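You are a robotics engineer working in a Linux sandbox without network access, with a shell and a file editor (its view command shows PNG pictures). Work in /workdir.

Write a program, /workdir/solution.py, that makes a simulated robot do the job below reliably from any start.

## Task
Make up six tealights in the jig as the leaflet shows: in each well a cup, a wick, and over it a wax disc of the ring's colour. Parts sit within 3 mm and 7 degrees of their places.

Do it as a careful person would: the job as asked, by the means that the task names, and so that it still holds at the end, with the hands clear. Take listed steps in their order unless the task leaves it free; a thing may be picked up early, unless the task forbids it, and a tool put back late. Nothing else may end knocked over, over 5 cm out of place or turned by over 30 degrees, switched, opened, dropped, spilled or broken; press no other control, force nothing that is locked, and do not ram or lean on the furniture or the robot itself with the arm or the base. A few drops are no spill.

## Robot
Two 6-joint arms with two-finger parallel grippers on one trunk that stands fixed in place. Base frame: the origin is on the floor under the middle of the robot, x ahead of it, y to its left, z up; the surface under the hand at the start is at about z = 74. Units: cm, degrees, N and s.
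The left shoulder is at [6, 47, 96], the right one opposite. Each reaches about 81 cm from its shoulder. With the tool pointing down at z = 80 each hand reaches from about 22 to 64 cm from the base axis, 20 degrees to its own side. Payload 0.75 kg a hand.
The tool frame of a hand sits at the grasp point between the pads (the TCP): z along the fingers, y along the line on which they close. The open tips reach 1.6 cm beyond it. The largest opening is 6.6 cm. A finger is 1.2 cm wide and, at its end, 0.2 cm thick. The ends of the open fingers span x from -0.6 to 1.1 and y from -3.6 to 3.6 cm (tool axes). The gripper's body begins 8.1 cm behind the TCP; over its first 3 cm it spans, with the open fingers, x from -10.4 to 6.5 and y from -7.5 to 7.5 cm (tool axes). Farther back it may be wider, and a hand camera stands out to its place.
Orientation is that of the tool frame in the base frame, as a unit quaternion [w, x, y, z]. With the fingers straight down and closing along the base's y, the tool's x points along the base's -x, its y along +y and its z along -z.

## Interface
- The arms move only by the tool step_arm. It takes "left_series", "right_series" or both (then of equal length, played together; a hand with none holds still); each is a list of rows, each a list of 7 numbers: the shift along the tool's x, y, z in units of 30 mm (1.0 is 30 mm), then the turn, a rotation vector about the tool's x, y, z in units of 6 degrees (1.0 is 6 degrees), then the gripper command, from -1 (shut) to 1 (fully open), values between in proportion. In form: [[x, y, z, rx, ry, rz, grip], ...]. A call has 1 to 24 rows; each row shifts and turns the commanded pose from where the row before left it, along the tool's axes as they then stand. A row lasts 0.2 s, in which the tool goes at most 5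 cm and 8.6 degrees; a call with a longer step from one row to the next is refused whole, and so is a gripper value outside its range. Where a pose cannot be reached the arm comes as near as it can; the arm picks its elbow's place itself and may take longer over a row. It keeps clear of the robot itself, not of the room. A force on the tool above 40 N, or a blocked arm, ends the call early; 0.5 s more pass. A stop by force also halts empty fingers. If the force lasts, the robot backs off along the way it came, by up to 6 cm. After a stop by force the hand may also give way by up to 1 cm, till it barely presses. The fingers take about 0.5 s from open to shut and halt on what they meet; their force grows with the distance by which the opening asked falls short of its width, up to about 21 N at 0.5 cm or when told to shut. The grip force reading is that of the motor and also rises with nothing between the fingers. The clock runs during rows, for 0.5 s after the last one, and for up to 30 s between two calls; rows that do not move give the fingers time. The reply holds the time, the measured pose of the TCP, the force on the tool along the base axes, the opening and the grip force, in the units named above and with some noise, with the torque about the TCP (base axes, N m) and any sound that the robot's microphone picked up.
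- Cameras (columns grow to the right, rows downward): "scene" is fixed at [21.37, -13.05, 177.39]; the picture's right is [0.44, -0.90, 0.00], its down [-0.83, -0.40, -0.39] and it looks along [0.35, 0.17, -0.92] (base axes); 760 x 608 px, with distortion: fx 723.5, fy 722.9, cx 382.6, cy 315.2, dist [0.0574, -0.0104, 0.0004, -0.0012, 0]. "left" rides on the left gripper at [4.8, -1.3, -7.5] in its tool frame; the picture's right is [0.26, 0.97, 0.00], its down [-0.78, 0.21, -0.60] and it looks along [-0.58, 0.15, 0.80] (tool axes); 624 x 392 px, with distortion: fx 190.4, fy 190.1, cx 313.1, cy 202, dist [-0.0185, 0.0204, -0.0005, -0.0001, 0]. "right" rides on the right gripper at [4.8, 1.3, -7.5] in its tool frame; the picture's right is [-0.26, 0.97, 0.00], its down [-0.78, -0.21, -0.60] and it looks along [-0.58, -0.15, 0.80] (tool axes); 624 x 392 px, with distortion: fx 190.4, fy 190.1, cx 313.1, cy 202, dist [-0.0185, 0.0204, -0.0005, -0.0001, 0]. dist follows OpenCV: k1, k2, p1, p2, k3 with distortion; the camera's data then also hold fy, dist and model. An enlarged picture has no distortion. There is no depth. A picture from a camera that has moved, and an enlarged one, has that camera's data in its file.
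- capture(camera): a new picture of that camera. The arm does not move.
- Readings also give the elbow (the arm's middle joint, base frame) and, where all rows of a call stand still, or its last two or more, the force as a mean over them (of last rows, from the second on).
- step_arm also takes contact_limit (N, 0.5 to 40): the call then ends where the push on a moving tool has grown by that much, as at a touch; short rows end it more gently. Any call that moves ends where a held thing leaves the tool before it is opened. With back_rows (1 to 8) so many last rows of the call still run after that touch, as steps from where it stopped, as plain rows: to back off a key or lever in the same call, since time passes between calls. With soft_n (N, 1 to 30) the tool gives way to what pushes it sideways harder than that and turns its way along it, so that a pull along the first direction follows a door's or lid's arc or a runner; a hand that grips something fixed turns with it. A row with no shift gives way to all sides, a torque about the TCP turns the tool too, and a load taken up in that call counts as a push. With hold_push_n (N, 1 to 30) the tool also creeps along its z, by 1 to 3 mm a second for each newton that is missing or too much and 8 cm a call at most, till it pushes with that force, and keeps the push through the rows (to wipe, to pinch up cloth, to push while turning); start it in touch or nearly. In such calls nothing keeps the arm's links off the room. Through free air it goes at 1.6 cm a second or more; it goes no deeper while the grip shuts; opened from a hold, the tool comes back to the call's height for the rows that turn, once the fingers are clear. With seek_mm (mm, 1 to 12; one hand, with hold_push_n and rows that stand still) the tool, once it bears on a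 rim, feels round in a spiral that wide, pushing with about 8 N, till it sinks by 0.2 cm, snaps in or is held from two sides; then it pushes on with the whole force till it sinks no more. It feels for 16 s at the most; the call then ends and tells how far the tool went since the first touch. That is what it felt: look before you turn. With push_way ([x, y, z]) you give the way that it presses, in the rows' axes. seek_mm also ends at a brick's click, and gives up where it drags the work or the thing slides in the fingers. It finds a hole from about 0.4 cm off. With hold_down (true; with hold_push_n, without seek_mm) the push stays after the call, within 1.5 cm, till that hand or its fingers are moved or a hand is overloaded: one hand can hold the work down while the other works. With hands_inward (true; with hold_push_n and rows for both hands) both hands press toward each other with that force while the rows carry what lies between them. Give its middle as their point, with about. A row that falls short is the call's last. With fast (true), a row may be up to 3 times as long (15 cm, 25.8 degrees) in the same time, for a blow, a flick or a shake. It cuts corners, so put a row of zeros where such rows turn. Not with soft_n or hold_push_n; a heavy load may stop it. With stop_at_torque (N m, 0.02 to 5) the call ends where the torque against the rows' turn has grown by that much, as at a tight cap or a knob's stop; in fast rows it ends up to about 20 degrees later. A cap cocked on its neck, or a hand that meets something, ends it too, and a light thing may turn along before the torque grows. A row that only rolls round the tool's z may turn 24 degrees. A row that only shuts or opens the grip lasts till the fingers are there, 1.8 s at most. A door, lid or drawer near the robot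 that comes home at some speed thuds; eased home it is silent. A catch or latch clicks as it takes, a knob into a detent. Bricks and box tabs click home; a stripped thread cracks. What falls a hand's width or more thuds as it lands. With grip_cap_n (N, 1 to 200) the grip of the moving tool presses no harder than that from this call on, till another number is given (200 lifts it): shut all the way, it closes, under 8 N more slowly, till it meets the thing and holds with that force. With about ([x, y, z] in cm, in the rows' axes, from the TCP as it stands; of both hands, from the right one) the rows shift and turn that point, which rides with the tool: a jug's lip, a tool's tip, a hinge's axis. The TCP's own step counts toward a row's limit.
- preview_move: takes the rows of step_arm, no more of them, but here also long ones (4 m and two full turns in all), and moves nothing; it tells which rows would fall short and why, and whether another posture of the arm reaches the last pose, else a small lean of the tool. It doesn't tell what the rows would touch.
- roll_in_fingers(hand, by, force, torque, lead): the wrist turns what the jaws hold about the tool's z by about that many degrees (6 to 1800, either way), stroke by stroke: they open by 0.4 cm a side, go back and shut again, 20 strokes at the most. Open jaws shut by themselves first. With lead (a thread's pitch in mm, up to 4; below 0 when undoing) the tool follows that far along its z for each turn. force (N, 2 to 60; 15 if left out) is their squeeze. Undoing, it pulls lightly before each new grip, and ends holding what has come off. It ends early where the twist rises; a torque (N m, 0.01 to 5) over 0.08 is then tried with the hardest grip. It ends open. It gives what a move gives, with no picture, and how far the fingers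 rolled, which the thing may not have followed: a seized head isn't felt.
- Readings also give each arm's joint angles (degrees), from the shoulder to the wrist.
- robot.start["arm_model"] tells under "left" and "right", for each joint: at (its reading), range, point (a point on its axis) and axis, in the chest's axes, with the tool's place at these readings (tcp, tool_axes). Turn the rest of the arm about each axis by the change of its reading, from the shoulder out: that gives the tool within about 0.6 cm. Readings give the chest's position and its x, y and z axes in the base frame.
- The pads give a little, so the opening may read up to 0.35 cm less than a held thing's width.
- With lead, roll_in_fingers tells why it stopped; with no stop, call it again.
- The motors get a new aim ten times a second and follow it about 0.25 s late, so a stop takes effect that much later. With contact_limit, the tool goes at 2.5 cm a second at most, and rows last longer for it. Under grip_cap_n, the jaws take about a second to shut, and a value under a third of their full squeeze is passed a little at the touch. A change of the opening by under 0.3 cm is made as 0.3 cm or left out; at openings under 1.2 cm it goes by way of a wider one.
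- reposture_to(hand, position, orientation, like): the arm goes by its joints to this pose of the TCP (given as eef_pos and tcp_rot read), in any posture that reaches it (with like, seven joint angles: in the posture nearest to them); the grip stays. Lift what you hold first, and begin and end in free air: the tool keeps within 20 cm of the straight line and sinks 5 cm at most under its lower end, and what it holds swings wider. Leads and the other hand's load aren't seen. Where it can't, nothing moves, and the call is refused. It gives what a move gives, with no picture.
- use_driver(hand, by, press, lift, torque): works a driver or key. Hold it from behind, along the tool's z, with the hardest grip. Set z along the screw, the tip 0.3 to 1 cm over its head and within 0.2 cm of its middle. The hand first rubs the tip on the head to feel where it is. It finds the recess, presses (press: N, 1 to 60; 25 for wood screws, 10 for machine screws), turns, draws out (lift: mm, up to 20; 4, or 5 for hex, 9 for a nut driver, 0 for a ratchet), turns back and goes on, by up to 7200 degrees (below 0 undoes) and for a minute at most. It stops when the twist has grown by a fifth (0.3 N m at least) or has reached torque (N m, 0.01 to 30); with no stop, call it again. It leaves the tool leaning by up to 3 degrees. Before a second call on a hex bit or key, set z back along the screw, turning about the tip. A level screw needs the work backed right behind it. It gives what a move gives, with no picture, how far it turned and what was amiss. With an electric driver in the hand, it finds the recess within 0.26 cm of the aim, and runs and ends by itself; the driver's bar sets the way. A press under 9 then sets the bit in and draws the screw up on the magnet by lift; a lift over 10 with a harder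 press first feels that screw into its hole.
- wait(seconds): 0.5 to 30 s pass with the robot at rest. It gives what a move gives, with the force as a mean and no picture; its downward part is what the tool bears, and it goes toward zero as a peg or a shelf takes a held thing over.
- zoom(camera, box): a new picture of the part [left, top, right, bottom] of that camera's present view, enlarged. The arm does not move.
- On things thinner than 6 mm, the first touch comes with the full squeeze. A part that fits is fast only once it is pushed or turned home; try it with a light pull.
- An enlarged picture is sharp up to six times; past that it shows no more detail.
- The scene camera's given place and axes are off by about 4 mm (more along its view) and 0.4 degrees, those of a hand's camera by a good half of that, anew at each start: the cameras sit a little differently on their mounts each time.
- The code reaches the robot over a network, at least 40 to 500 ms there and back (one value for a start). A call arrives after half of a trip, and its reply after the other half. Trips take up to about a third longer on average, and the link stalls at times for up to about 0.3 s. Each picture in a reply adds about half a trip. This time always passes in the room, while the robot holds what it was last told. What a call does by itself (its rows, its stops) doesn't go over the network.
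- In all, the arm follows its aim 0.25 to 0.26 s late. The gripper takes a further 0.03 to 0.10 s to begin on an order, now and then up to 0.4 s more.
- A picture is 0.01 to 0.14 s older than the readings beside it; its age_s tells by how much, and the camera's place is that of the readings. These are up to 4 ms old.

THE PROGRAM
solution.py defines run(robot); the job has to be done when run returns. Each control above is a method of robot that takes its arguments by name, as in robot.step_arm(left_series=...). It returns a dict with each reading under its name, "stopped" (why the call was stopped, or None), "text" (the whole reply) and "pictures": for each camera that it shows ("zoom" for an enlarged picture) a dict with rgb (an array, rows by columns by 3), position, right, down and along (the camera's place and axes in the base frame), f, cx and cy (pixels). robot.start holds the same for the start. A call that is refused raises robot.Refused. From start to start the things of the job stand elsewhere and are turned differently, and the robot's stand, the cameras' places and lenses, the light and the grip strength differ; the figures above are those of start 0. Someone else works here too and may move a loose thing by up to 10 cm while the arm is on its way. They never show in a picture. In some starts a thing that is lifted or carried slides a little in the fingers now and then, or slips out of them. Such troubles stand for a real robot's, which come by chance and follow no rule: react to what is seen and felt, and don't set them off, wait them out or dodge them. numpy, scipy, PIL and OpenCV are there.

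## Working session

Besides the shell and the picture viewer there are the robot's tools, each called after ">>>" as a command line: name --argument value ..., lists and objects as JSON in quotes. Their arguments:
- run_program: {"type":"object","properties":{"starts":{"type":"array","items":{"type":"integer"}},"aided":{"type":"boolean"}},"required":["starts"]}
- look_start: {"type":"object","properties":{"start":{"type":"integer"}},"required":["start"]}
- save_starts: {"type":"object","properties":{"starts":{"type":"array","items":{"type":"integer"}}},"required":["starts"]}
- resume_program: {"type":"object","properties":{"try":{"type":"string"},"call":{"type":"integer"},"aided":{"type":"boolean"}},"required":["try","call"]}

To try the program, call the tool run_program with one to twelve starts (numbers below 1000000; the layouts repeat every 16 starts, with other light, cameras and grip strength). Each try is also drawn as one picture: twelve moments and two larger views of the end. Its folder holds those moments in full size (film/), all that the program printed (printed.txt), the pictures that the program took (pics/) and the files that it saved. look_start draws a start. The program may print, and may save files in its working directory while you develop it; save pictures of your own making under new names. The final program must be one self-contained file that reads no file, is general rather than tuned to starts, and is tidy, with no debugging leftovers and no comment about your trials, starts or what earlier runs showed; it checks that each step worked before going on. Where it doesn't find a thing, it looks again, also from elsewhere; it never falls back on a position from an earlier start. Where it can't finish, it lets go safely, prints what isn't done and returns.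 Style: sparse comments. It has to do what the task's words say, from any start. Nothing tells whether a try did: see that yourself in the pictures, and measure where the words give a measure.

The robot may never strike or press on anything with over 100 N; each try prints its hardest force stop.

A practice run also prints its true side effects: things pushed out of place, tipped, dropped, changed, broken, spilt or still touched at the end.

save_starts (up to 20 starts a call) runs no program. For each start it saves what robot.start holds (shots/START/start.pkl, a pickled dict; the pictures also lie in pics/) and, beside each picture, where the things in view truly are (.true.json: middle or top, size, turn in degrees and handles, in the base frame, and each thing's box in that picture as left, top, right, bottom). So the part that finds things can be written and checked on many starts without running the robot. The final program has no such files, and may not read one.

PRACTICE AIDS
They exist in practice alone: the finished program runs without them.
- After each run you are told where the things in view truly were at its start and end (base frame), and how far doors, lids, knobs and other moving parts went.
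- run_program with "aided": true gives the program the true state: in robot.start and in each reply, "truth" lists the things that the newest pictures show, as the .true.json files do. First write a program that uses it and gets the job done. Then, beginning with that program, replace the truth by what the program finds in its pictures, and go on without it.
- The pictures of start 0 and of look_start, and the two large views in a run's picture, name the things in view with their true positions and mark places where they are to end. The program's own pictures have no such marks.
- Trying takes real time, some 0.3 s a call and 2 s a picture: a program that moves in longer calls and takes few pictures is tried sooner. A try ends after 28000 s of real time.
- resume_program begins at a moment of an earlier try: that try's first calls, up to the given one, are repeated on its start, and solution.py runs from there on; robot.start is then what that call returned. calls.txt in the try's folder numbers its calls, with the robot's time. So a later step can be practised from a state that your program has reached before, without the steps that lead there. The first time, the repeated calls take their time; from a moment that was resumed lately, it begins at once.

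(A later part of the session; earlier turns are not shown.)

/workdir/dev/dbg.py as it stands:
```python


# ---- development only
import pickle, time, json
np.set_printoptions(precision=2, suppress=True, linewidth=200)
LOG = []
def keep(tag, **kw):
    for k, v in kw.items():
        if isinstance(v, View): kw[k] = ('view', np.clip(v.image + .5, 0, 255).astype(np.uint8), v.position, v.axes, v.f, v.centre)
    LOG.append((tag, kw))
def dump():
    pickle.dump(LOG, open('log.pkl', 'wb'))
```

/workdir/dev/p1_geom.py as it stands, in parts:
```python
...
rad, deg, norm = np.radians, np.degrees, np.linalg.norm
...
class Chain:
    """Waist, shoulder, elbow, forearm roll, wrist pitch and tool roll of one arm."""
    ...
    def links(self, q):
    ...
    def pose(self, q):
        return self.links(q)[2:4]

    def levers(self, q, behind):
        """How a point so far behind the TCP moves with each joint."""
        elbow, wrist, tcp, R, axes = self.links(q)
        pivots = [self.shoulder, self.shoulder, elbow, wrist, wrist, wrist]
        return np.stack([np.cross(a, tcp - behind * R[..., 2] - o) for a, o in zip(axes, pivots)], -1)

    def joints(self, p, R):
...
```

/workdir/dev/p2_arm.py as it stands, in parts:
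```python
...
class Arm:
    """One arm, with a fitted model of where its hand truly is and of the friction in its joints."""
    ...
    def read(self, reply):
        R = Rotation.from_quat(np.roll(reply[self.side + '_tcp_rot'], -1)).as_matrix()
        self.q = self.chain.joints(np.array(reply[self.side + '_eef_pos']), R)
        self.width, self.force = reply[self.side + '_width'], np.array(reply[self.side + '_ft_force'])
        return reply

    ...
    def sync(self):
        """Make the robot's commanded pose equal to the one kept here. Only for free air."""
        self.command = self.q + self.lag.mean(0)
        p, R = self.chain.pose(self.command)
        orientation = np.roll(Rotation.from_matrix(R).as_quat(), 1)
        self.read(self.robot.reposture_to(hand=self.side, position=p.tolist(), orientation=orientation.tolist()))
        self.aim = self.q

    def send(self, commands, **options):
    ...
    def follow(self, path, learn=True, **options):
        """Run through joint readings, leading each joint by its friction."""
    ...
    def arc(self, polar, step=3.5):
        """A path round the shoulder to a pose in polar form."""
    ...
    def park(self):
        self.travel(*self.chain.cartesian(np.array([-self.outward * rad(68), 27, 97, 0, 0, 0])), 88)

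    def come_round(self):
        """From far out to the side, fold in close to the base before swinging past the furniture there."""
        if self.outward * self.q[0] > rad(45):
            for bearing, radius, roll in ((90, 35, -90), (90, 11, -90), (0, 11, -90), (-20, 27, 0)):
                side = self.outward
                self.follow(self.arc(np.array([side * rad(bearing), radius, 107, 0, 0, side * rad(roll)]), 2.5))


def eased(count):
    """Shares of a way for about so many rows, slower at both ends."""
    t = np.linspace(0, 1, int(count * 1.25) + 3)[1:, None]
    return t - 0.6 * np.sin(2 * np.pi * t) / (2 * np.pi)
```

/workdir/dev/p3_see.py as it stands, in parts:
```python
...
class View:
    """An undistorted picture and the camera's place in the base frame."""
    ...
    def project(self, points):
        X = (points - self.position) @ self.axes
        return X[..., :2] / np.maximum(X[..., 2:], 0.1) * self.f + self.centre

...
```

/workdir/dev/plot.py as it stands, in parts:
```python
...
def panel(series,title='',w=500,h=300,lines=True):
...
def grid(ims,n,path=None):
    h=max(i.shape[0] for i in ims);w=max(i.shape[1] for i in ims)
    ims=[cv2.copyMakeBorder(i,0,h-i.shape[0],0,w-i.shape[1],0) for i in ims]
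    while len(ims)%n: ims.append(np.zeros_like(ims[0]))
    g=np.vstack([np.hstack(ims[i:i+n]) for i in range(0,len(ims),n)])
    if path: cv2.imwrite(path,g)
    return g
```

>>> run_program --starts '[10]' --aided true

```text
start 10: the program ran to its end; ended at 308 s after 216 calls; force stops 0; side effects: none; picture: runs/011_start10/film.png
truly, at the start (base frame, cm): tealight jig middle [57.7, -7.4, 75.1], turned -176.0 degrees; tealight cup middle [66.5, 16.2, 75.6], turned 21.0 degrees; wick middle [68.4, 32.2, 75.7], turned 2.0 degrees; cream wax disc middle [55.8, -37.0, 75.5], turned 174.0 degrees; tealight cup middle [61.0, 35.7, 75.4], turned -12.0 degrees; wick middle [59.5, 23.7, 76.6], turned -177.0 degrees; red wax disc middle [58.6, -26.7, 75.5], turned -101.0 degrees; tealight cup middle [43.1, 11.8, 75.3], turned -43.0 degrees; wick middle [66.4, 27.9, 76.6], turned 63.0 degrees; green wax disc middle [66.2, -23.7, 75.5], turned 159.0 degrees; tealight cup middle [53.0, 30.0, 75.6], turned -99.0 degrees; wick middle [65.8, -18.1, 76.6], turned 144.0 degrees; red wax disc middle [49.0, -37.5, 75.5], turned 154.0 degrees; tealight cup middle [54.6, 17.6, 75.6], turned 126.0 degrees; wick middle [65.6, -33.2, 76.6], turned 73.0 degrees; green wax disc middle [49.2, -19.3, 75.5], turned -136.0 degrees
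truly, at the end (base frame, cm): tealight jig middle [57.7, -7.4, 75.1], turned -176.0 degrees; tealight cup middle [66.5, 16.2, 75.6], turned 21.0 degrees; wick middle [68.4, 32.2, 75.7], turned 2.0 degrees; cream wax disc middle [55.8, -37.0, 75.5], turned 174.0 degrees; tealight cup middle [61.0, 35.7, 75.4], turned -12.0 degrees; wick middle [59.5, 23.7, 76.6], turned -177.0 degrees; red wax disc middle [58.6, -26.7, 75.5], turned -101.0 degrees; tealight cup middle [43.1, 11.8, 75.3], turned -43.0 degrees; wick middle [66.4, 27.9, 76.6], turned 63.0 degrees; green wax disc middle [66.2, -23.7, 75.5], turned 159.0 degrees; tealight cup middle [53.0, 30.0, 75.6], turned -99.0 degrees; wick middle [65.8, -18.1, 76.6], turned 144.0 degrees; red wax disc middle [49.0, -37.5, 75.5], turned 154.0 degrees; tealight cup middle [54.6, 17.6, 75.6], turned 126.0 degrees; wick middle [65.6, -33.2, 76.6], turned 73.0 degrees; green wax disc middle [49.2, -19.3, 75.5], turned -136.0 degrees
sync [0.03 0.67 0.25 0.04 0.11 0.01]
lag [-0.23 -0.06 -0.    0.17 -0.24 -0.24]
sync [0.05 0.68 0.13 0.   0.1  0.03]
lag [ 0.22  1.53 -0.15  0.07 -0.31 -0.29]
search [59.3  -7.65 76.2 ] 1.0 0.14569091796875
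fit [58.95 -7.52 77.41] [-0.05 -0.8   3.13] 0.7548884775018456 [57.7, -7.4, 75.1] -176.0
left sight 0.41 [-1.44  0.29  0.17] [-0.47  1.6   0.21] miss [-0.14  0.05 -0.93]
left sight 0.32 [-0.02 -0.28  0.01] [ 0.24 -0.42  0.27] miss [-0.45  0.53 -3.13]
left sight 0.41 [ 0.31  0.17 -0.09] [-0.31  0.03 -0.53] miss [-0.1   0.07 -0.42]
left sight 0.38 [ 0.12  0.12 -0.02] [ 0.07 -0.2   0.  ] miss [-0.05  0.13 -0.32]
left sight 0.53 [-0.29  0.05 -0.3 ] [-0.48 -0.86  0.33] miss [-0.08  0.02 -0.13]
left sight 0.47 [0.1  0.03 0.02] [ 0.22 -0.11  0.07] miss [ 0.02  0.04 -0.16]
left sight 0.42 [-0.    0.01  0.07] [0.03 0.02 0.05] miss [-0.21  0.22 -1.8 ]
left sight 0.28 [ 0.03 -0.02 -0.02] [ 0.05 -0.04  0.09] miss [ 0.01  0.14 -0.25]
left sight 0.29 [-0.05 -0.01 -0.01] [-0.08  0.08 -0.08] miss [ 0.17 -0.03 -0.14]
left sight 0.52 [-0.   -0.01 -0.02] [ 0.01 -0.03 -0.01] miss [-0.02  0.28 -1.02]
fault [-0.49 -0.36  0.33  0.12  0.94 -1.44 -0.   -0.22  0.41  0.94  0.1  -0.  ] [2.02 0.16 0.05] [-0.21  0.18 -0.01] [-0.12  0.15  0.21] [ 0.01 -0.26 -0.04]
lag [[-0.09  0.22  0.14 -1.19 -0.43  0.26]
 [ 0.21  1.77  0.63 -0.42 -0.08  1.12]]
right sight 0.39 [-1.2  -0.01  0.12] [-1.44  0.01 -0.12] miss [-0.31 -0.41 -1.26]
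right sight 0.34 [-1.21 -0.08  0.17] [-1.41  0.07  0.05] miss [-0.18 -0.35 -1.5 ]
right sight 0.03 [0.05 0.05 0.22] [ 0.9  -0.9   0.31] miss [-0.05 -0.09 -0.61]
right sight 0.46 [-0.93 -0.05  0.26] [-1.27  0.12 -0.03] miss [ 0.04 -0.04 -0.51]
right sight 0.39 [-0.29  0.09 -0.12] [-0.38  0.05 -0.34] miss [-0.32 -0.18 -0.86]
right sight 0.46 [-0.24 -0.05  0.05] [-0.13 -0.2   0.14] miss [ 0.02 -0.03 -0.16]
right sight 0.63 [ 0.06  0.03 -0.07] [ 0.   -0.03 -0.04] miss [ 0.09  0.02 -0.1 ]
right sight 0.57 [0.03 0.09 0.01] [-0.05  0.47  0.08] miss [-0.16 -0.04 -0.42]
right sight 0.47 [-0.01 -0.   -0.01] [-0.18 -0.05 -0.09] miss [ 0.37 -0.22 -0.26]
right sight 0.59 [-0.    0.01 -0.02] [-0.01 -0.04  0.03] miss [-0.16 -0.35 -0.44]
fault [ 0.01 -0.58  0.64 -1.35  1.4   0.47  0.   -0.02 -0.31  0.45  0.32 -0.  ] [0.99 0.3  0.02] [0.1  0.06 0.  ] [-0.25  0.21  0.05] [ 0.17 -0.15 -0.04]
lag [[-0.22  0.26  0.29 -0.23 -0.48 -0.49]
 [ 0.17  2.41  0.81  0.25  0.21  0.18]]
```

```bash
cd /workdir && cat > dev/ld.py <<'EOF'
import pickle,sys,glob,time,numpy as np,cv2
sys.path.insert(0,'/workdir/dev')
from plot import *
import os
for f in ('p1_geom','p2_arm','p3_see','p4_parts','p5_plan'):
    if os.path.exists(f'/workdir/dev/{f}.py'): exec(compile(open(f'/workdir/dev/{f}.py').read(),f+'.py','exec'))
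np.set_printoptions(precision=2,suppress=True,linewidth=220)
def load(run):
    L=pickle.load(open(f'/workdir/runs/{run}/log.pkl','rb'))
    for tag,kw in L:
        for k,v in kw.items():
            if isinstance(v,tuple) and len(v) and isinstance(v[0],str) and v[0]=='view':
                kw[k]=View(v[1].astype(np.float32),*v[2:])
    return L
def bgr(v,g=0.7): return np.ascontiguousarray((255*(np.clip(v.image,0,255)/255)**g).astype(np.uint8)[...,::-1])
def dots(im,v,P,c=(0,0,255),r=1):
    for u in v.project(np.reshape(P,(-1,3))): cv2.circle(im,(int(round(u[0]*8)),int(round(u[1]*8))),r*8,c,-1,cv2.LINE_AA,3)
    return im
EOF
python3 - <<'EOF'
exec(open('/workdir/dev/ld.py').read())
L=load('011_start10')
P=[kw for t,kw in L if t=='part']
for k in P[:30]: print(k['side'],k['t']['name'][:8],k['t']['tilt'],k['e0'],k['e1'],k['ok'])
ims=[cv2.resize(bgr(k['v']),(312,196)) for k in P]
grid(ims,6,'/tmp/a.png')
EOF
```

```text
left tealight 0 [-0.21 -0.11 -1.06] [-0.02 -0.    0.04] True
left tealight 0 [-0.14 -0.01 -0.15] [-0.08  0.04 -0.21] False
left wick 0 [-0.17 -0.13 -0.41] [-0.16 -0.04 -0.21] False
left wick 0 [-0.02 -0.16  0.01] [ 0.01 -0.02 -0.03] True
left tealight 24 [-0.06 -0.08 -0.18] [ 0.03 -0.08  0.06] False
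left tealight 24 [ 0.14 -0.2   0.07] [-0.01  0.   -0.03] True
left wick 0 [ 0.09 -0.09 -0.2 ] [-0.06  0.04  0.01] True
left wick 0 [-0.05 -0.07 -0.05] [ 0.04 -0.02  0.04] True
left tealight 18 [ 0.12 -0.11  0.34] [0.12 0.   0.18] False
left tealight 18 [-0.07 -0.14  0.17] [ 0.03 -0.04 -0.06] True
left wick 0 [-0.15 -0.14 -0.22] [ 0.07 -0.09 -0.13] False
left wick 0 [-0.05 -0.03 -0.06] [ 0.02 -0.04  0.04] True
left tealight 0 [ 0.12 -0.04  0.13] [-0.09  0.13  0.08] False
left tealight 0 [-0.18 -0.14 -0.07] [ 0.18 -0.09  0.15] False
left tealight 0 [-0.03  0.05  0.01] [-0.05  0.01  0.03] True
left tealight 0 [-0.01 -0.15  0.  ] [ 0.    0.01 -0.05] True
right cream wa 0 [ 0.13 -0.03  0.03] [ 0.22 -0.04  0.1 ] False
right cream wa 0 [-0.04 -0.1  -0.07] [-0.02  0.01 -0.11] False
right red wax  0 [ 0.02 -0.03 -0.15] [ 0.17 -0.1  -0.05] False
right red wax  0 [ 0.18 -0.08  0.09] [-0.12 -0.11 -0.11] False
right green wa 0 [-0.05 -0.02 -0.54] [-0.03 -0.09 -0.  ] True
right green wa 0 [-0.04  0.01 -0.12] [-0.05  0.03  0.05] True
right wick 0 [-0.07 -0.12 -0.72] [-0.22 -0.08 -0.23] False
right wick 0 [ 0.05 -0.02  0.1 ] [-0.01 -0.   -0.04] True
right red wax  0 [0.43 0.1  0.51] [ 0.01  0.04 -0.01] True
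right red wax  0 [-0.06  0.03  0.04] [-0.07  0.05  0.01] True
right wick 0 [-0.16 -0.03 -0.2 ] [0.01 0.04 0.05] True
right wick 0 [-0.09  0.12 -0.13] [-0.02  0.05 -0.04] True
right green wa 0 [ 0.1   0.07 -0.05] [ 0.12 -0.03 -0.02] False
right green wa 0 [-0.19 -0.11 -0.17] [-0.03  0.03 -0.05] True
```

View /tmp/a.png

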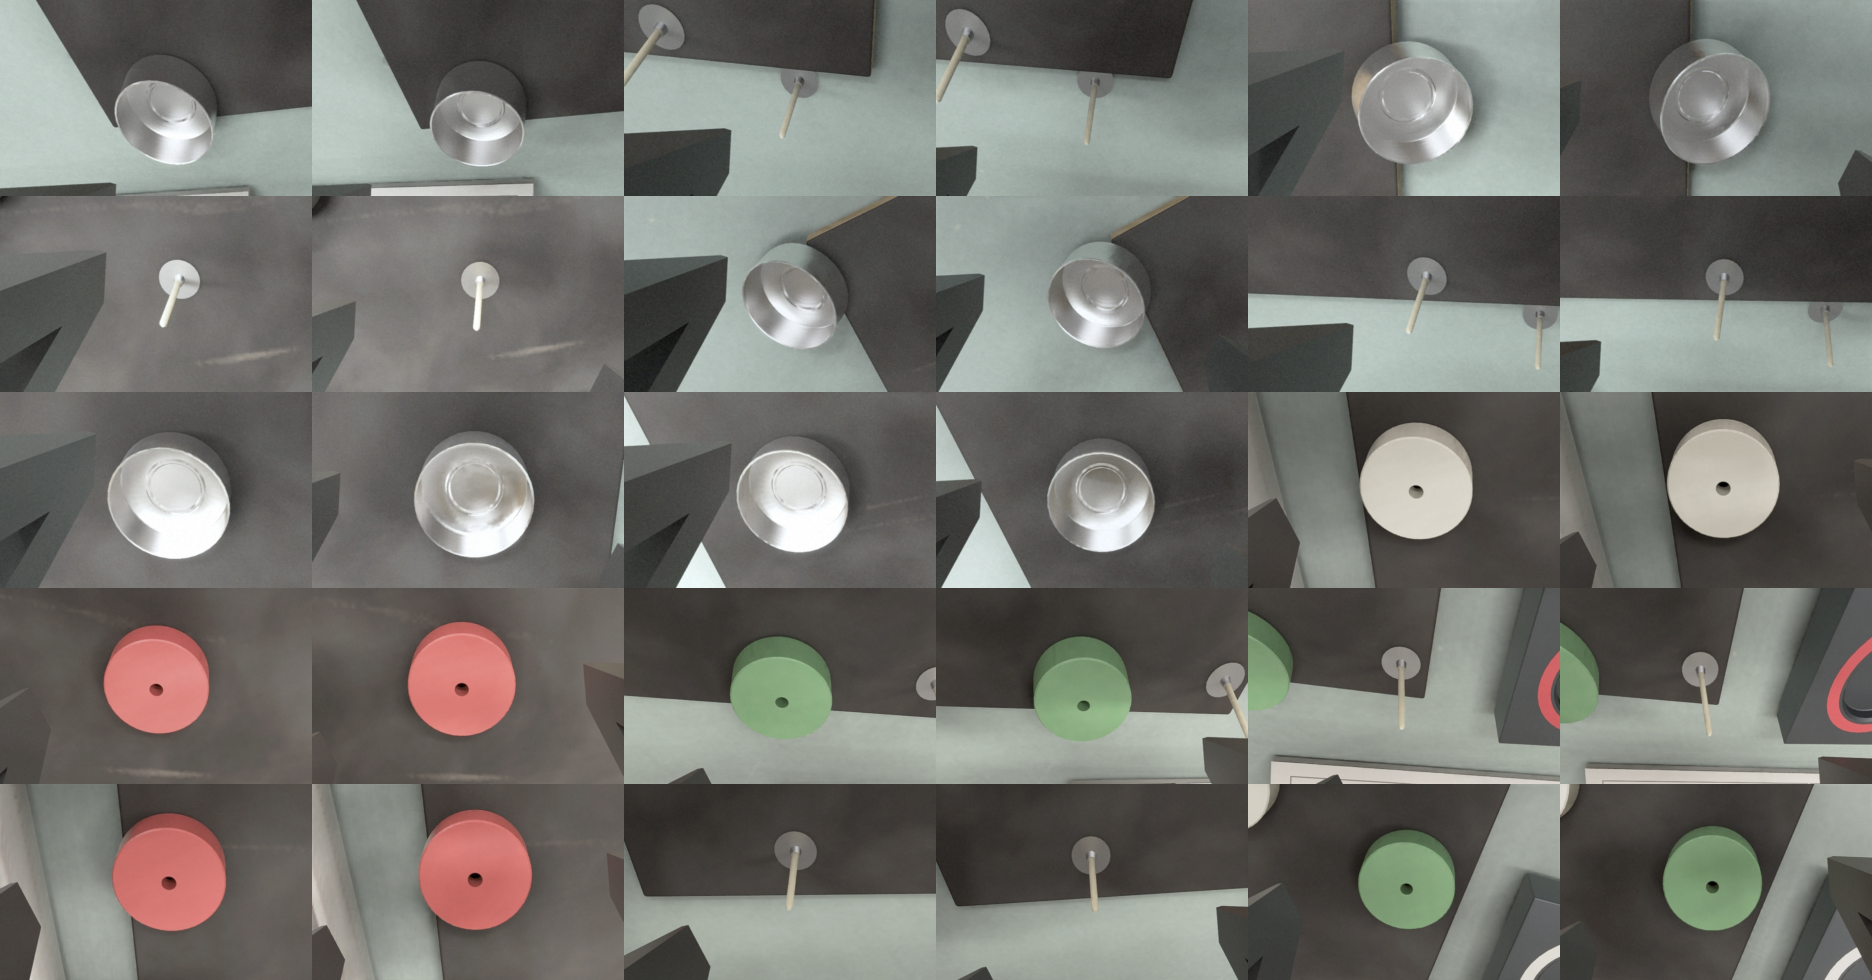

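```bash
cd /workdir && cat > dev/e8.py <<'EOF'
def run(robot):
  try:
    arms=[Arm(robot,'left'),Arm(robot,'right')]
    rs=np.random.RandomState(3)
    for a in arms: a.sync(); a.come_round(); a.park()
    for a in arms:
        for k in range(22):
            r=rs.uniform(42,72); ly=-max(0,r-55)*3-rs.uniform(0,12)*(r<66)
            c=np.array([-a.outward*rad(rs.uniform(50,62)),r,rs.uniform(87,91),rad(rs.uniform(-15,15)),rad(ly),rad(rs.uniform(-60,60))])
            a.follow(a.arc(c),learn=False); keep('fast',side=a.side,cmd=a.command,q=a.q,way=a.way,aim=a.aim)
            s=rs.choice([-1,1],6)
            for sg in (s,-s):
                q0=a.q; a.aim=a.q
                a.follow(a.q+sg*rad([1.5,1.8,2.2,2,2,2])*eased(3),learn=False); keep('slow',side=a.side,cmd=a.command,q=a.q,way=a.way,q0=q0)
        a.follow(a.arc(np.array([-a.outward*rad(58),55,86,0,rad(-8),0])))
        band=[]
        for sg in (1,-1,1,-1):
            a.aim=a.q; a.follow(a.q+sg*rad(2)*eased(3),learn=False); band.append(a.command-a.q)
        hi,lo=band[2],band[3]; mid=(hi+lo)/2; home=a.q+rad(1); keep('band',side=a.side,hi=hi,lo=lo)
        a.send([a.q+mid]*2)
        for k in range(60):
            n=(1,2,3)[k%3]; q0=a.q
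            sg=np.where(rs.rand(6)<0.5+np.clip(deg(home-q0),-.4,.4),1,-1)
            d=rad(rs.uniform(-0.1,[.25,.6,.6,.6,.8,.8]))*(1.5 if n==1 else 1)
            a.send([q0+np.where(sg>0,hi,lo)+sg*d]*n+[q0+mid]*2)
            keep('pulse',side=a.side,n=n,sg=sg,d=d,dq=a.q-q0)
        a.park()
  finally: dump()
EOF
cat dev/p1_geom.py dev/p2_arm.py dev/p3_see.py dev/dbg.py dev/e8.py > solution.py && python3 -c "import solution"
```

```text
(no output)
```

>>> run_program --starts '[0,21,42]'

```text
start 0: the program ran to its end; ended at 535 s after 270 calls; force stops 0; side effects: none; picture: runs/012_start0/film.png
truly, at the start (base frame, cm): tealight jig middle [51.5, 10.4, 75.1], turned 149.0 degrees; tealight cup middle [49.9, 42.9, 75.6], turned -16.0 degrees; wick middle [51.6, 28.5, 76.6], turned 142.0 degrees; cream wax disc middle [65.7, -9.0, 75.5], turned -43.0 degrees; tealight cup middle [68.1, 40.0, 75.4], turned 56.0 degrees; wick middle [59.3, 34.8, 76.6], turned -136.0 degrees; red wax disc middle [68.5, -26.6, 75.2], turned -125.0 degrees; tealight cup middle [47.3, 27.0, 75.6], turned 90.0 degrees; wick middle [62.1, 30.3, 76.6], turned 153.0 degrees; green wax disc middle [53.2, -26.4, 75.5], turned 153.0 degrees; tealight cup middle [56.3, 46.0, 75.3], turned -52.0 degrees; wick middle [59.0, -12.1, 76.6], turned 144.0 degrees; red wax disc middle [60.4, -27.0, 75.5], turned 160.0 degrees; tealight cup middle [67.9, 28.3, 75.5], turned 71.0 degrees; wick middle [56.5, -9.0, 76.6], turned -58.0 degrees; green wax disc middle [51.9, -7.9, 75.5], turned 34.0 degrees
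truly, at the end (base frame, cm): tealight jig middle [51.5, 10.4, 75.1], turned 149.0 degrees; tealight cup middle [49.9, 42.9, 75.6], turned -16.0 degrees; wick middle [51.6, 28.5, 76.6], turned 142.0 degrees; cream wax disc middle [65.7, -9.0, 75.5], turned -43.0 degrees; tealight cup middle [68.1, 40.0, 75.4], turned 56.0 degrees; wick middle [59.3, 34.8, 76.6], turned -136.0 degrees; red wax disc middle [68.5, -26.6, 75.2], turned -125.0 degrees; tealight cup middle [47.3, 27.0, 75.6], turned 90.0 degrees; wick middle [62.1, 30.3, 76.6], turned 153.0 degrees; green wax disc middle [53.2, -26.4, 75.5], turned 153.0 degrees; tealight cup middle [56.3, 46.0, 75.3], turned -52.0 degrees; wick middle [59.0, -12.1, 76.6], turned 144.0 degrees; red wax disc middle [60.4, -27.0, 75.5], turned 160.0 degrees; tealight cup middle [67.9, 28.3, 75.5], turned 71.0 degrees; wick middle [56.5, -9.0, 76.6], turned -58.0 degrees; green wax disc middle [51.9, -7.9, 75.5], turned 34.0 degrees

start 21: the program ran to its end; ended at 538 s after 270 calls; force stops 0; side effects: none; picture: runs/012_start21/film.png
truly, at the start (base frame, cm): tealight jig middle [46.5, 0.7, 75.1], turned 5.0 degrees; tealight cup middle [61.7, 40.4, 75.2], turned 11.0 degrees; wick middle [67.5, 41.2, 74.4], turned 9.0 degrees; cream wax disc middle [67.9, -16.7, 75.2], turned 48.0 degrees; tealight cup middle [62.2, 32.0, 75.6], turned 170.0 degrees; wick middle [47.9, 23.5, 76.6], turned -34.0 degrees; red wax disc middle [41.5, -10.6, 75.2], turned -84.0 degrees; tealight cup middle [68.3, 30.2, 75.6], turned 168.0 degrees; wick middle [46.3, 34.2, 76.6], turned 87.0 degrees; green wax disc middle [57.9, -32.3, 75.5], turned 33.0 degrees; tealight cup middle [48.1, 16.9,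 75.6], turned 76.0 degrees; wick middle [68.7, -23.9, 75.7], turned -12.0 degrees; red wax disc middle [52.0, -21.2, 75.5], turned 38.0 degrees; tealight cup middle [61.6, 16.3, 75.5], turned 4.0 degrees; wick middle [46.9, -26.1, 76.6], turned 13.0 degrees; green wax disc middle [60.5, -13.0, 75.5], turned -5.0 degrees
truly, at the end (base frame, cm): tealight jig middle [46.5, 0.7, 75.1], turned 5.0 degrees; tealight cup middle [61.7, 40.4, 75.2], turned 11.0 degrees; wick middle [67.5, 41.2, 74.4], turned 9.0 degrees; cream wax disc middle [67.9, -16.7, 75.2], turned 48.0 degrees; tealight cup middle [62.2, 32.0, 75.6], turned 170.0 degrees; wick middle [47.9, 23.5, 76.6], turned -34.0 degrees; red wax disc middle [41.5, -10.6, 75.2], turned -84.0 degrees; tealight cup middle [68.3, 30.2, 75.6], turned 168.0 degrees; wick middle [46.3, 34.2, 76.6], turned 87.0 degrees; green wax disc middle [57.9, -32.3, 75.5], turned 33.0 degrees; tealight cup middle [48.1, 16.9, 75.6], turned 76.0 degrees; wick middle [68.7, -23.9, 75.7], turned -12.0 degrees; red wax disc middle [52.0, -21.2, 75.5], turned 38.0 degrees; tealight cup middle [61.6, 16.3, 75.5], turned 4.0 degrees; wick middle [46.9, -26.1, 76.6], turned 13.0 degrees; green wax disc middle [60.5, -13.0, 75.5], turned -5.0 degrees

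start 42: the program ran to its end; ended at 627 s after 270 calls; force stops 0; side effects: none; picture: runs/012_start42/film.png
truly, at the start (base frame, cm): tealight jig middle [57.7, -7.4, 75.1], turned -176.0 degrees; tealight cup middle [66.5, 16.2, 75.6], turned 20.0 degrees; wick middle [68.4, 32.2, 75.7], turned 2.0 degrees; cream wax disc middle [55.8, -37.0, 75.5], turned 174.0 degrees; tealight cup middle [61.0, 35.7, 75.4], turned -12.0 degrees; wick middle [59.5, 23.7, 76.6], turned -178.0 degrees; red wax disc middle [58.6, -26.7, 75.5], turned -101.0 degrees; tealight cup middle [43.1, 11.8, 75.3], turned -43.0 degrees; wick middle [66.4, 27.9, 76.6], turned 63.0 degrees; green wax disc middle [66.2, -23.7, 75.5], turned 159.0 degrees; tealight cup middle [53.0, 30.0, 75.6], turned -99.0 degrees; wick middle [65.8, -18.1, 76.6], turned 144.0 degrees; red wax disc middle [49.0, -37.5, 75.5], turned 154.0 degrees; tealight cup middle [54.6, 17.6, 75.6], turned 126.0 degrees; wick middle [65.6, -33.2, 76.6], turned 73.0 degrees; green wax disc middle [49.2, -19.3, 75.5], turned -136.0 degrees
truly, at the end (base frame, cm): tealight jig middle [57.7, -7.4, 75.1], turned -176.0 degrees; tealight cup middle [66.5, 16.2, 75.6], turned 20.0 degrees; wick middle [68.4, 32.2, 75.7], turned 2.0 degrees; cream wax disc middle [55.8, -37.0, 75.5], turned 174.0 degrees; tealight cup middle [61.0, 35.7, 75.4], turned -12.0 degrees; wick middle [59.5, 23.7, 76.6], turned -178.0 degrees; red wax disc middle [58.6, -26.7, 75.5], turned -101.0 degrees; tealight cup middle [43.1, 11.8, 75.3], turned -43.0 degrees; wick middle [66.4, 27.9, 76.6], turned 63.0 degrees; green wax disc middle [66.2, -23.7, 75.5], turned 159.0 degrees; tealight cup middle [53.0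, 30.0, 75.6], turned -99.0 degrees; wick middle [65.8, -18.1, 76.6], turned 144.0 degrees; red wax disc middle [49.0, -37.5, 75.5], turned 154.0 degrees; tealight cup middle [54.6, 17.6, 75.6], turned 126.0 degrees; wick middle [65.6, -33.2, 76.6], turned 73.0 degrees; green wax disc middle [49.2, -19.3, 75.5], turned -136.0 degrees
```

```bash
cd /workdir && python3 - <<'EOF'
exec(open('/workdir/dev/ld.py').read())
st=pickle.load(open('shots/0/start.pkl','rb'))
ims=[]
for run in ('012_start0','012_start21','012_start42'):
  L=load(run)
  for side in ('left','right'):
    ch=Chain(st['arm_model'][side],np.array([0,0,96.]))
    S=[k for t,k in L if t=='slow' and k['side']==side]
    q=np.array([k['q'] for k in S]); lag=deg(np.array([k['cmd']-k['q'] for k in S])); w=np.array([k['way'] for k in S])
    tq=ch.levers(q,13)[:,2]
    if run!='012_start21' and side=='left':
        for j in range(6): ims.append(panel([(tq[w[:,j]==s,j]+(j in(0,5))*q[w[:,j]==s,j],lag[w[:,j]==s,j]) for s in (0,1)],f'{run} j{j}',w=310,h=230,lines=False))
    if run!='012_start21' and side=='left':
        Pz=[k for t,k in L if t=='pulse' and k['side']==side]
        for j in range(6): ims.append(panel([([deg(k['d'][j]) for k in Pz if k['n']==n],[np.clip(deg(k['dq'][j]*k['sg'][j]),-.2,1) for k in Pz if k['n']==n]) for n in (1,2,3)],f'pulse j{j}',w=310,h=230,lines=False))
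    print(run,side,'lo',np.array([lag[w[:,j]==0,j].mean() for j in range(6)]),'hi',np.array([lag[w[:,j]==1,j].mean() for j in range(6)]),'sd',np.array([lag[w[:,j]==1,j].std() for j in range(6)]))
grid(ims,6,'/tmp/a.png')
EOF
```

```text
012_start0 left lo [-0.14  0.45 -0.08 -0.24 -0.18 -0.07] hi [0.22 2.82 0.76 0.   0.23 0.32] sd [0.07 0.28 0.27 0.18 0.22 0.23]
012_start0 right lo [-0.09  0.36 -0.29 -0.12 -0.56 -0.02] hi [ 0.25  2.84  0.49  0.15 -0.18  0.29] sd [0.11 0.35 0.29 0.26 0.26 0.2 ]
012_start21 left lo [-0.21  0.38  0.06 -0.15 -0.3  -0.14] hi [0.18 2.82 0.62 0.2  0.13 0.22] sd [0.09 0.32 0.35 0.2  0.37 0.21]
012_start21 right lo [-0.2   0.33  0.04 -0.   -0.36 -0.16] hi [0.09 2.79 0.61 0.23 0.14 0.01] sd [0.12 0.27 0.24 0.21 0.31 0.24]
012_start42 left lo [-0.19  0.46 -0.16 -0.13 -0.42 -0.2 ] hi [0.11 3.   0.38 0.14 0.06 0.15] sd [0.08 0.36 0.31 0.24 0.36 0.27]
012_start42 right lo [-0.23  0.39 -0.18 -0.04 -0.29 -0.26] hi [ 0.08  2.92  0.47  0.22 -0.01  0.  ] sd [0.07 0.37 0.28 0.17 0.28 0.19]
```

View /tmp/a.png

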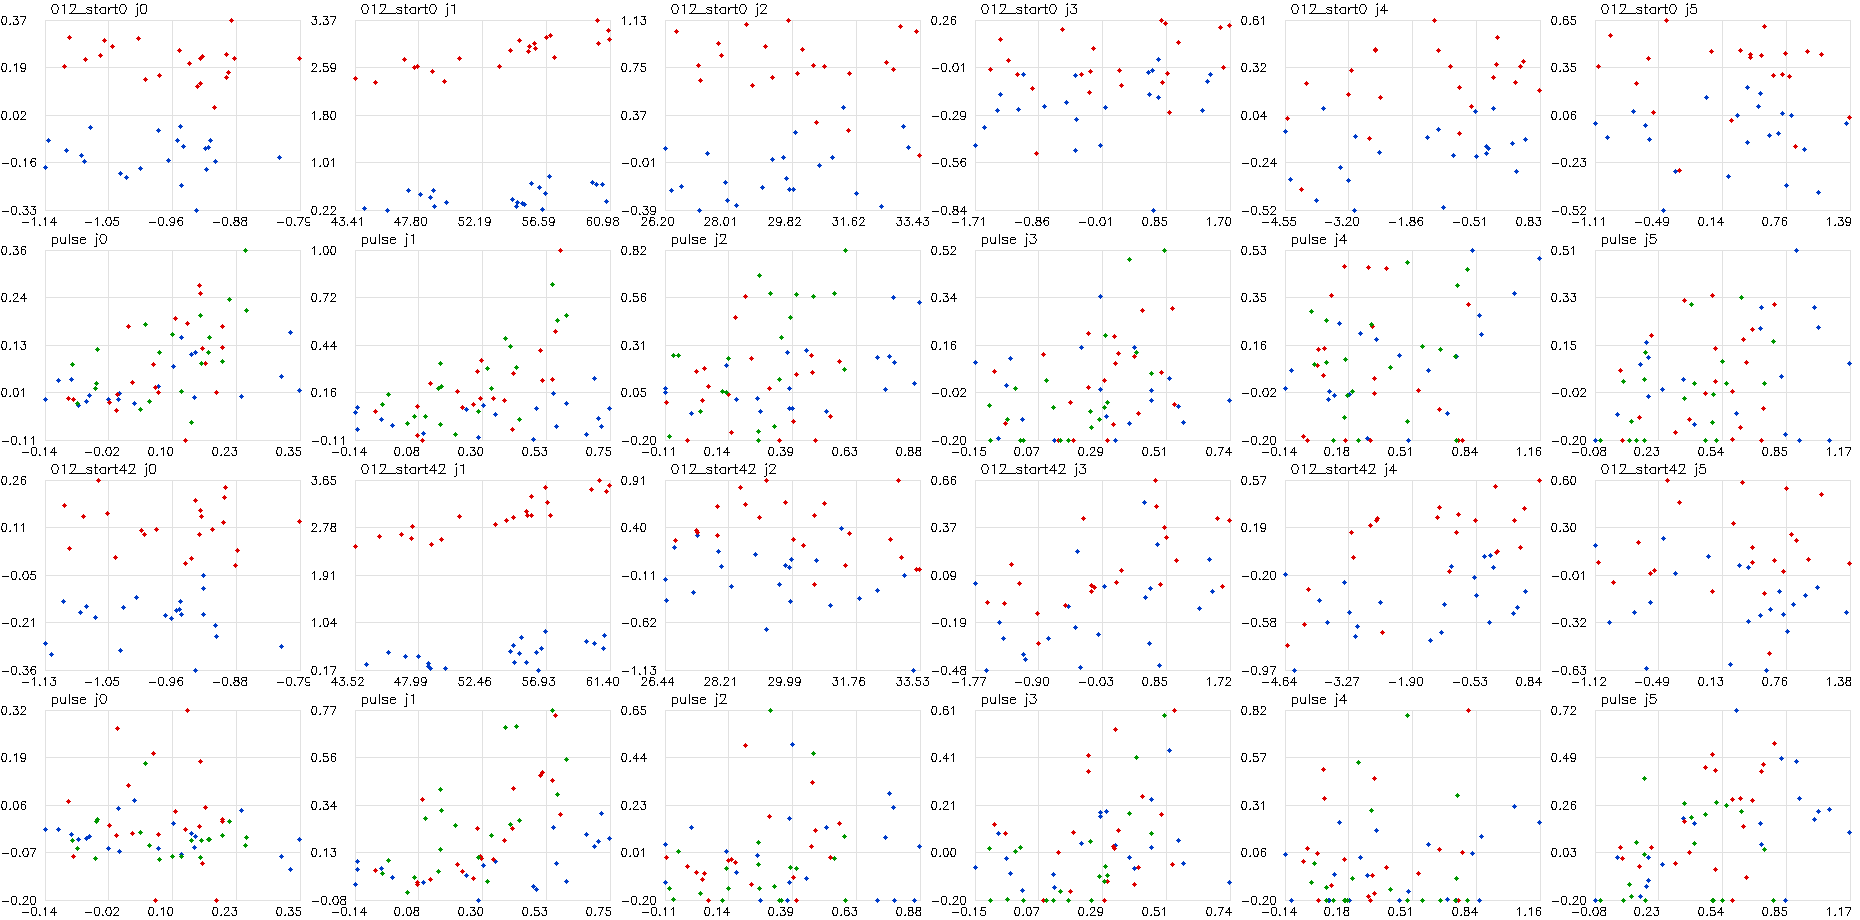

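```bash
cd /workdir && cat dev/e2.py && python3 - <<'EOF'
exec(open('/workdir/dev/ld.py').read())
st=pickle.load(open('shots/0/start.pkl','rb'))
ch=Chain(st['arm_model']['left'],np.array([0,0,96.]))
for run in ('012_start0','012_start21','012_start42'):
    L=load(run)
    S=[k for t,k in L if t=='slow' and k['side']=='left']
    q=np.array([k['q'] for k in S]); lag=deg(np.array([k['cmd']-k['q'] for k in S])); w=np.array([k['way'] for k in S]); tq=ch.levers(q,13)[:,2]
    res=lag.copy()
    for j in range(6):
        A=np.c_[w[:,j],1-w[:,j],tq[:,j]*w[:,j],tq[:,j]*(1-w[:,j])]
        res[:,j]-=A@np.linalg.lstsq(A,lag[:,j],rcond=None)[0]
    print(res.std(0)); print(np.corrcoef(res.T)[[0,1,2,3]])
    print('same-posture corr',np.array([np.corrcoef(res[::2,j],res[1::2,j])[0,1] for j in range(6)]))
    print('tcp',np.einsum('nij,nj->ni',ch.levers(q,0),rad(res)).std(0))
EOF
```

```text
def run(robot):
    log=[]
    s=robot.start
    ch=Chain(s['arm_model']['left'],np.array([0,0,96.]))
    st={'p':np.array(s['left_eef_pos']),'R':quat(s['left_tcp_rot']),'q':ch.q0.copy()}
    def rec(tag,r):
        log.append((tag,st['p'].copy(),st['R'].copy(),st['q'].copy(),{k:v for k,v in r.items() if k not in('pictures',)}))
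    def go(p,R,tag,extra=0):
        rows=rows_to(st['p'],st['R'],np.array(p,float),R,1)+[[0,0,0,0,0,0,1]]*extra
        r=robot.step_arm(left_series=rows)
        st['p'],st['R']=np.array(p,float),R
        st['q']=ch.ik(st['p'],R,st['q'])[0]
        rec(tag,r); return r
    def goq(q,tag,extra=0):
        p,R=ch.fk(q); return go(p,R,tag,extra)
    go([36,6,86],tool_rot(-54),'start')

    for j in range(5):
        step=[0.04,0.05,0.08,0.1,0.1][j]
        for d in [1]*30+[-1]*30:
            q=st['q'].copy(); q[j]+=np.radians(step)*d*(3 if j==1 and d<0 else 1)
            goq(q,'j%d'%j)
    pickle.dump((log,s['arm_model']),open('log.pkl','wb'))
[0.07 0.14 0.23 0.18 0.18 0.21]
[[ 1.    0.1  -0.1  -0.61 -0.36  0.43]
 [ 0.1   1.   -0.79  0.06 -0.35 -0.07]
 [-0.1  -0.79  1.   -0.01  0.66 -0.06]
 [-0.61  0.06 -0.01  1.    0.13 -0.56]]
same-posture corr [ 0.36  0.48  0.63 -0.15  0.33  0.14]
tcp [0.06 0.06 0.08]
[0.08 0.18 0.33 0.17 0.28 0.22]
[[ 1.   -0.27  0.26 -0.44  0.17  0.55]
 [-0.27  1.   -0.87  0.29 -0.57 -0.4 ]
 [ 0.26 -0.87  1.   -0.34  0.73  0.34]
 [-0.44  0.29 -0.34  1.   -0.25 -0.67]]
same-posture corr [ 0.01 -0.   -0.19  0.05 -0.51  0.1 ]
tcp [0.08 0.08 0.09]
[0.08 0.16 0.3  0.22 0.25 0.25]
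[[ 1.   -0.    0.02 -0.65  0.    0.49]
 [-0.    1.   -0.88 -0.08 -0.7   0.01]
 [ 0.02 -0.88  1.    0.03  0.72 -0.03]
 [-0.65 -0.08  0.03  1.    0.12 -0.75]]
same-posture corr [ 0.42  0.2   0.36  0.27 -0.35  0.39]
tcp [0.06 0.08 0.08]
```

```bash
cd /workdir && python3 - <<'EOF'
exec(open('/workdir/dev/ld.py').read())
st=pickle.load(open('shots/0/start.pkl','rb'))
ch=Chain(st['arm_model']['left'],np.array([0,0,96.]))
ims=[]
log,am=pickle.load(open('runs/004_start0/log.pkl','rb'))
def qq(r): return ch.joints(np.array(r['left_eef_pos']),Rotation.from_quat(np.roll(r['left_tcp_rot'],-1)).as_matrix())
for j in range(5):
    S=[l for l in log if l[0]=='j%d'%j]
    Q=deg(np.array([qq(l[4]) for l in S])); C=deg(np.array([ch.joints(l[1],l[2]) for l in S]))
    ims.append(panel([(range(len(S)),Q[:,k]-Q[0,k]) for k in range(6)],'stair j%d readings'%j,w=620,h=300))
L=load('012_start42')
S=[k for t,k in L if t=='slow' and k['side']=='left']
q=np.array([k['q'] for k in S]); lag=deg(np.array([k['cmd']-k['q'] for k in S])); w=np.array([k['way'] for k in S]); tq=ch.levers(q,13)[:,2]
res=lag.copy()
for j in range(6):
    A=np.c_[w[:,j],1-w[:,j],tq[:,j]*w[:,j],tq[:,j]*(1-w[:,j])]
    res[:,j]-=A@np.linalg.lstsq(A,lag[:,j],rcond=None)[0]
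X=np.einsum('nij,nj->ni',ch.levers(q,0),rad(res))
ims.append(panel([(range(len(X)),X[:,k]) for k in range(3)],'cart resid',w=620,h=300))
grid(ims,3,'/tmp/a.png')
print(np.einsum('jni,nj->ni',np.array(ch.links(q)[4]),res).std(0))
EOF
```

```text
[0.19 0.15 0.16]
```

View /tmp/a.png

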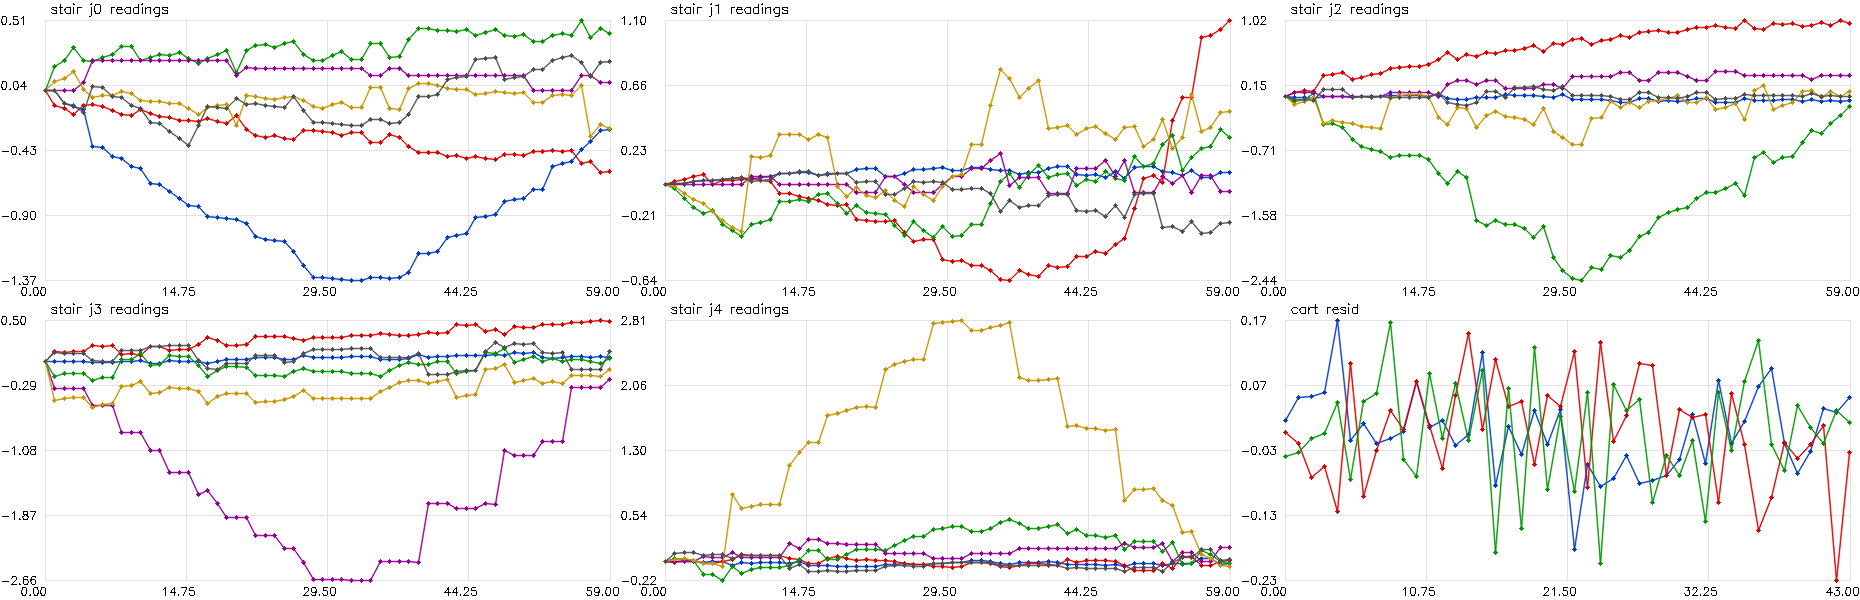

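```bash
cd /workdir && cat > dev/e9.py <<'EOF'
def run(robot):
    a=Arm(robot,'left'); a.sync(); a.park()
    a.follow(a.arc(np.array([-rad(58),52,86,0,rad(-5),0])))
    Z=[0,0,0,0,0,0,1]
    def st(rows,**o):
        r=a.read(robot.step_arm(left_series=rows,**o)); p,R=a.chain.pose(a.q); return np.r_[p,deg(a.q)]
    def rep(tag,f,n=12):
        X=np.array([f(k) for k in range(n)])[2:]
        print(tag.ljust(26),'sd',X.std(0)*np.r_[[10]*3,[1]*6],' diff',np.diff(X[:,:3],axis=0).std(0)*7)
    def w(k):
        a.read(robot.wait(seconds=0.7)); return np.r_[a.chain.pose(a.q)[0],deg(a.q)]
    rep('wait',w,6)
    rep('zero row',lambda k:st([Z]))
    rep('4 zero rows',lambda k:st([Z]*4))
    rep('tiny row',lambda k:st([[0,0,0.001*(-1)**k,0,0,0,1]]))
    rep('tiny pair',lambda k:st([[0,0,0.01,0,0,0,1],[0,0,-0.01,0,0,0,1]]))
    rep('roll pair',lambda k:st([[0,0,0,0,0,0.3,1],[0,0,0,0,0,-0.3,1]]))
    up=[[0.3,0.3,-1.0,0,0,0,1],Z]
    dn=lambda n:[[-0.3/n,-0.3/n,1.0/n,0,0,0,1]]*n
    rep('1 row',lambda k:st(up+dn(1)))
    rep('5 rows',lambda k:st(up+dn(5)))
    rep('5 rows+3 zero',lambda k:st(up+dn(5)+[Z]*3))
    rep('20 rows',lambda k:st(up+dn(20)))
    def two(rows,**o):
        st(up); return st(rows,**o)
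    rep('2 calls 5 rows',lambda k:two(dn(5)))
    rep('contact_limit',lambda k:two(dn(5),contact_limit=30))
    rep('fast',lambda k:two(dn(5),fast=True))
    p,R=a.chain.pose(a.command); o=np.roll(Rotation.from_matrix(R).as_quat(),1).tolist()
    def rp(k):
        st(up); a.read(robot.reposture_to(hand='left',position=p.tolist(),orientation=o)); return np.r_[a.chain.pose(a.q)[0],deg(a.q)]
    rep('reposture',rp)
EOF
cat dev/p1_geom.py dev/p2_arm.py dev/p3_see.py dev/dbg.py dev/e9.py > solution.py && python3 -c "import solution"
```

```text
(no output)
```

>>> run_program --starts '[0]'

```text
start 0: the program crashed; ended at 305 s after 193 calls; force stops 0; side effects: none; picture: runs/013_start0/film.png
truly, at the start (base frame, cm): tealight jig middle [51.5, 10.4, 75.1], turned 149.0 degrees; tealight cup middle [49.9, 42.9, 75.6], turned -16.0 degrees; wick middle [51.6, 28.5, 76.6], turned 142.0 degrees; cream wax disc middle [65.7, -9.0, 75.5], turned -43.0 degrees; tealight cup middle [68.1, 40.0, 75.4], turned 56.0 degrees; wick middle [59.3, 34.8, 76.6], turned -136.0 degrees; red wax disc middle [68.5, -26.6, 75.2], turned -125.0 degrees; tealight cup middle [47.3, 27.0, 75.6], turned 90.0 degrees; wick middle [62.1, 30.3, 76.6], turned 153.0 degrees; green wax disc middle [53.2, -26.4, 75.5], turned 153.0 degrees; tealight cup middle [56.3, 46.0, 75.3], turned -52.0 degrees; wick middle [59.0, -12.1, 76.6], turned 144.0 degrees; red wax disc middle [60.4, -27.0, 75.5], turned 160.0 degrees; tealight cup middle [67.9, 28.3, 75.5], turned 71.0 degrees; wick middle [56.5, -9.0, 76.6], turned -58.0 degrees; green wax disc middle [51.9, -7.9, 75.5], turned 34.0 degrees
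truly, at the end (base frame, cm): tealight jig middle [51.5, 10.4, 75.1], turned 149.0 degrees; tealight cup middle [49.9, 42.9, 75.6], turned -16.0 degrees; wick middle [51.6, 28.5, 76.6], turned 142.0 degrees; cream wax disc middle [65.7, -9.0, 75.5], turned -43.0 degrees; tealight cup middle [68.1, 40.0, 75.4], turned 56.0 degrees; wick middle [59.3, 34.8, 76.6], turned -136.0 degrees; red wax disc middle [68.5, -26.6, 75.2], turned -125.0 degrees; tealight cup middle [47.3, 27.0, 75.6], turned 90.0 degrees; wick middle [62.1, 30.3, 76.6], turned 153.0 degrees; green wax disc middle [53.2, -26.4, 75.5], turned 153.0 degrees; tealight cup middle [56.3, 46.0, 75.3], turned -52.0 degrees; wick middle [59.0, -12.1, 76.6], turned 144.0 degrees; red wax disc middle [60.4, -27.0, 75.5], turned 160.0 degrees; tealight cup middle [67.9, 28.3, 75.5], turned 71.0 degrees; wick middle [56.5, -9.0, 76.6], turned -58.0 degrees; green wax disc middle [51.9, -7.9, 75.5], turned 34.0 degrees
wait                       sd [0.16 0.11 0.04 0.02 0.06 0.11 0.02 0.1  0.04]  diff [0.03 0.06 0.03]
zero row                   sd [0.05 0.08 0.19 0.01 0.02 0.01 0.05 0.02 0.03]  diff [0.03 0.03 0.05]
4 zero rows                sd [0.11 0.06 0.29 0.03 0.05 0.04 0.07 0.03 0.06]  diff [0.05 0.04 0.  ]
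tiny row                   sd [0.   0.05 0.14 0.01 0.02 0.04 0.02 0.04 0.02]  diff [0.   0.02 0.03]
tiny pair                  sd [0.22 0.25 0.37 0.04 0.04 0.04 0.03 0.04 0.06]  diff [0.06 0.06 0.06]
roll pair                  sd [0.29 0.42 0.24 0.01 0.03 0.04 0.06 0.15 0.16]  diff [0.32 0.45 0.19]
1 row                      sd [0.89 1.22 0.94 0.12 0.19 0.4  0.01 0.25 0.13]  diff [0.56 0.87 0.91]
5 rows                     sd [0.45 0.3  0.5  0.05 0.08 0.14 0.03 0.12 0.06]  diff [0.4  0.29 0.47]
5 rows+3 zero              sd [0.34 0.46 0.52 0.05 0.11 0.14 0.02 0.07 0.05]  diff [0.4  0.38 0.47]
20 rows                    sd [0.82 3.66 0.39 0.31 0.5  0.94 0.06 0.49 0.37]  diff [0.41 0.59 0.36]
2 calls 5 rows             sd [0.37 0.47 0.49 0.04 0.1  0.15 0.04 0.09 0.05]  diff [0.42 0.42 0.43]
contact_limit              sd [0.3  0.45 0.38 0.05 0.09 0.17 0.05 0.15 0.06]  diff [0.42 0.5  0.28]
fast                       sd [0.33 0.68 0.32 0.04 0.12 0.24 0.05 0.16 0.05]  diff [0.33 0.79 0.39]
Traceback (most recent call last):
  File "solution.py", line 507, in run
    rep('reposture',rp)
    ~~~^^^^^^^^^^^^^^^^
  File "solution.py", line 483, in rep
    X=np.array([f(k) for k in range(n)])[2:]
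                ~^^^
  File "solution.py", line 506, in rp
    st(up); a.read(robot.reposture_to(hand='left',position=p.tolist(),orientation=o)); return np.r_[a.chain.pose(a.q)[0],deg(a.q)]
                   ~~~~~~~~~~~~~~~~~~^^^^^^^^^^^^^^^^^^^^^^^^^^^^^^^^^^^^^^^^^^^^^^^
Refused: it found no way there; nothing moved
```

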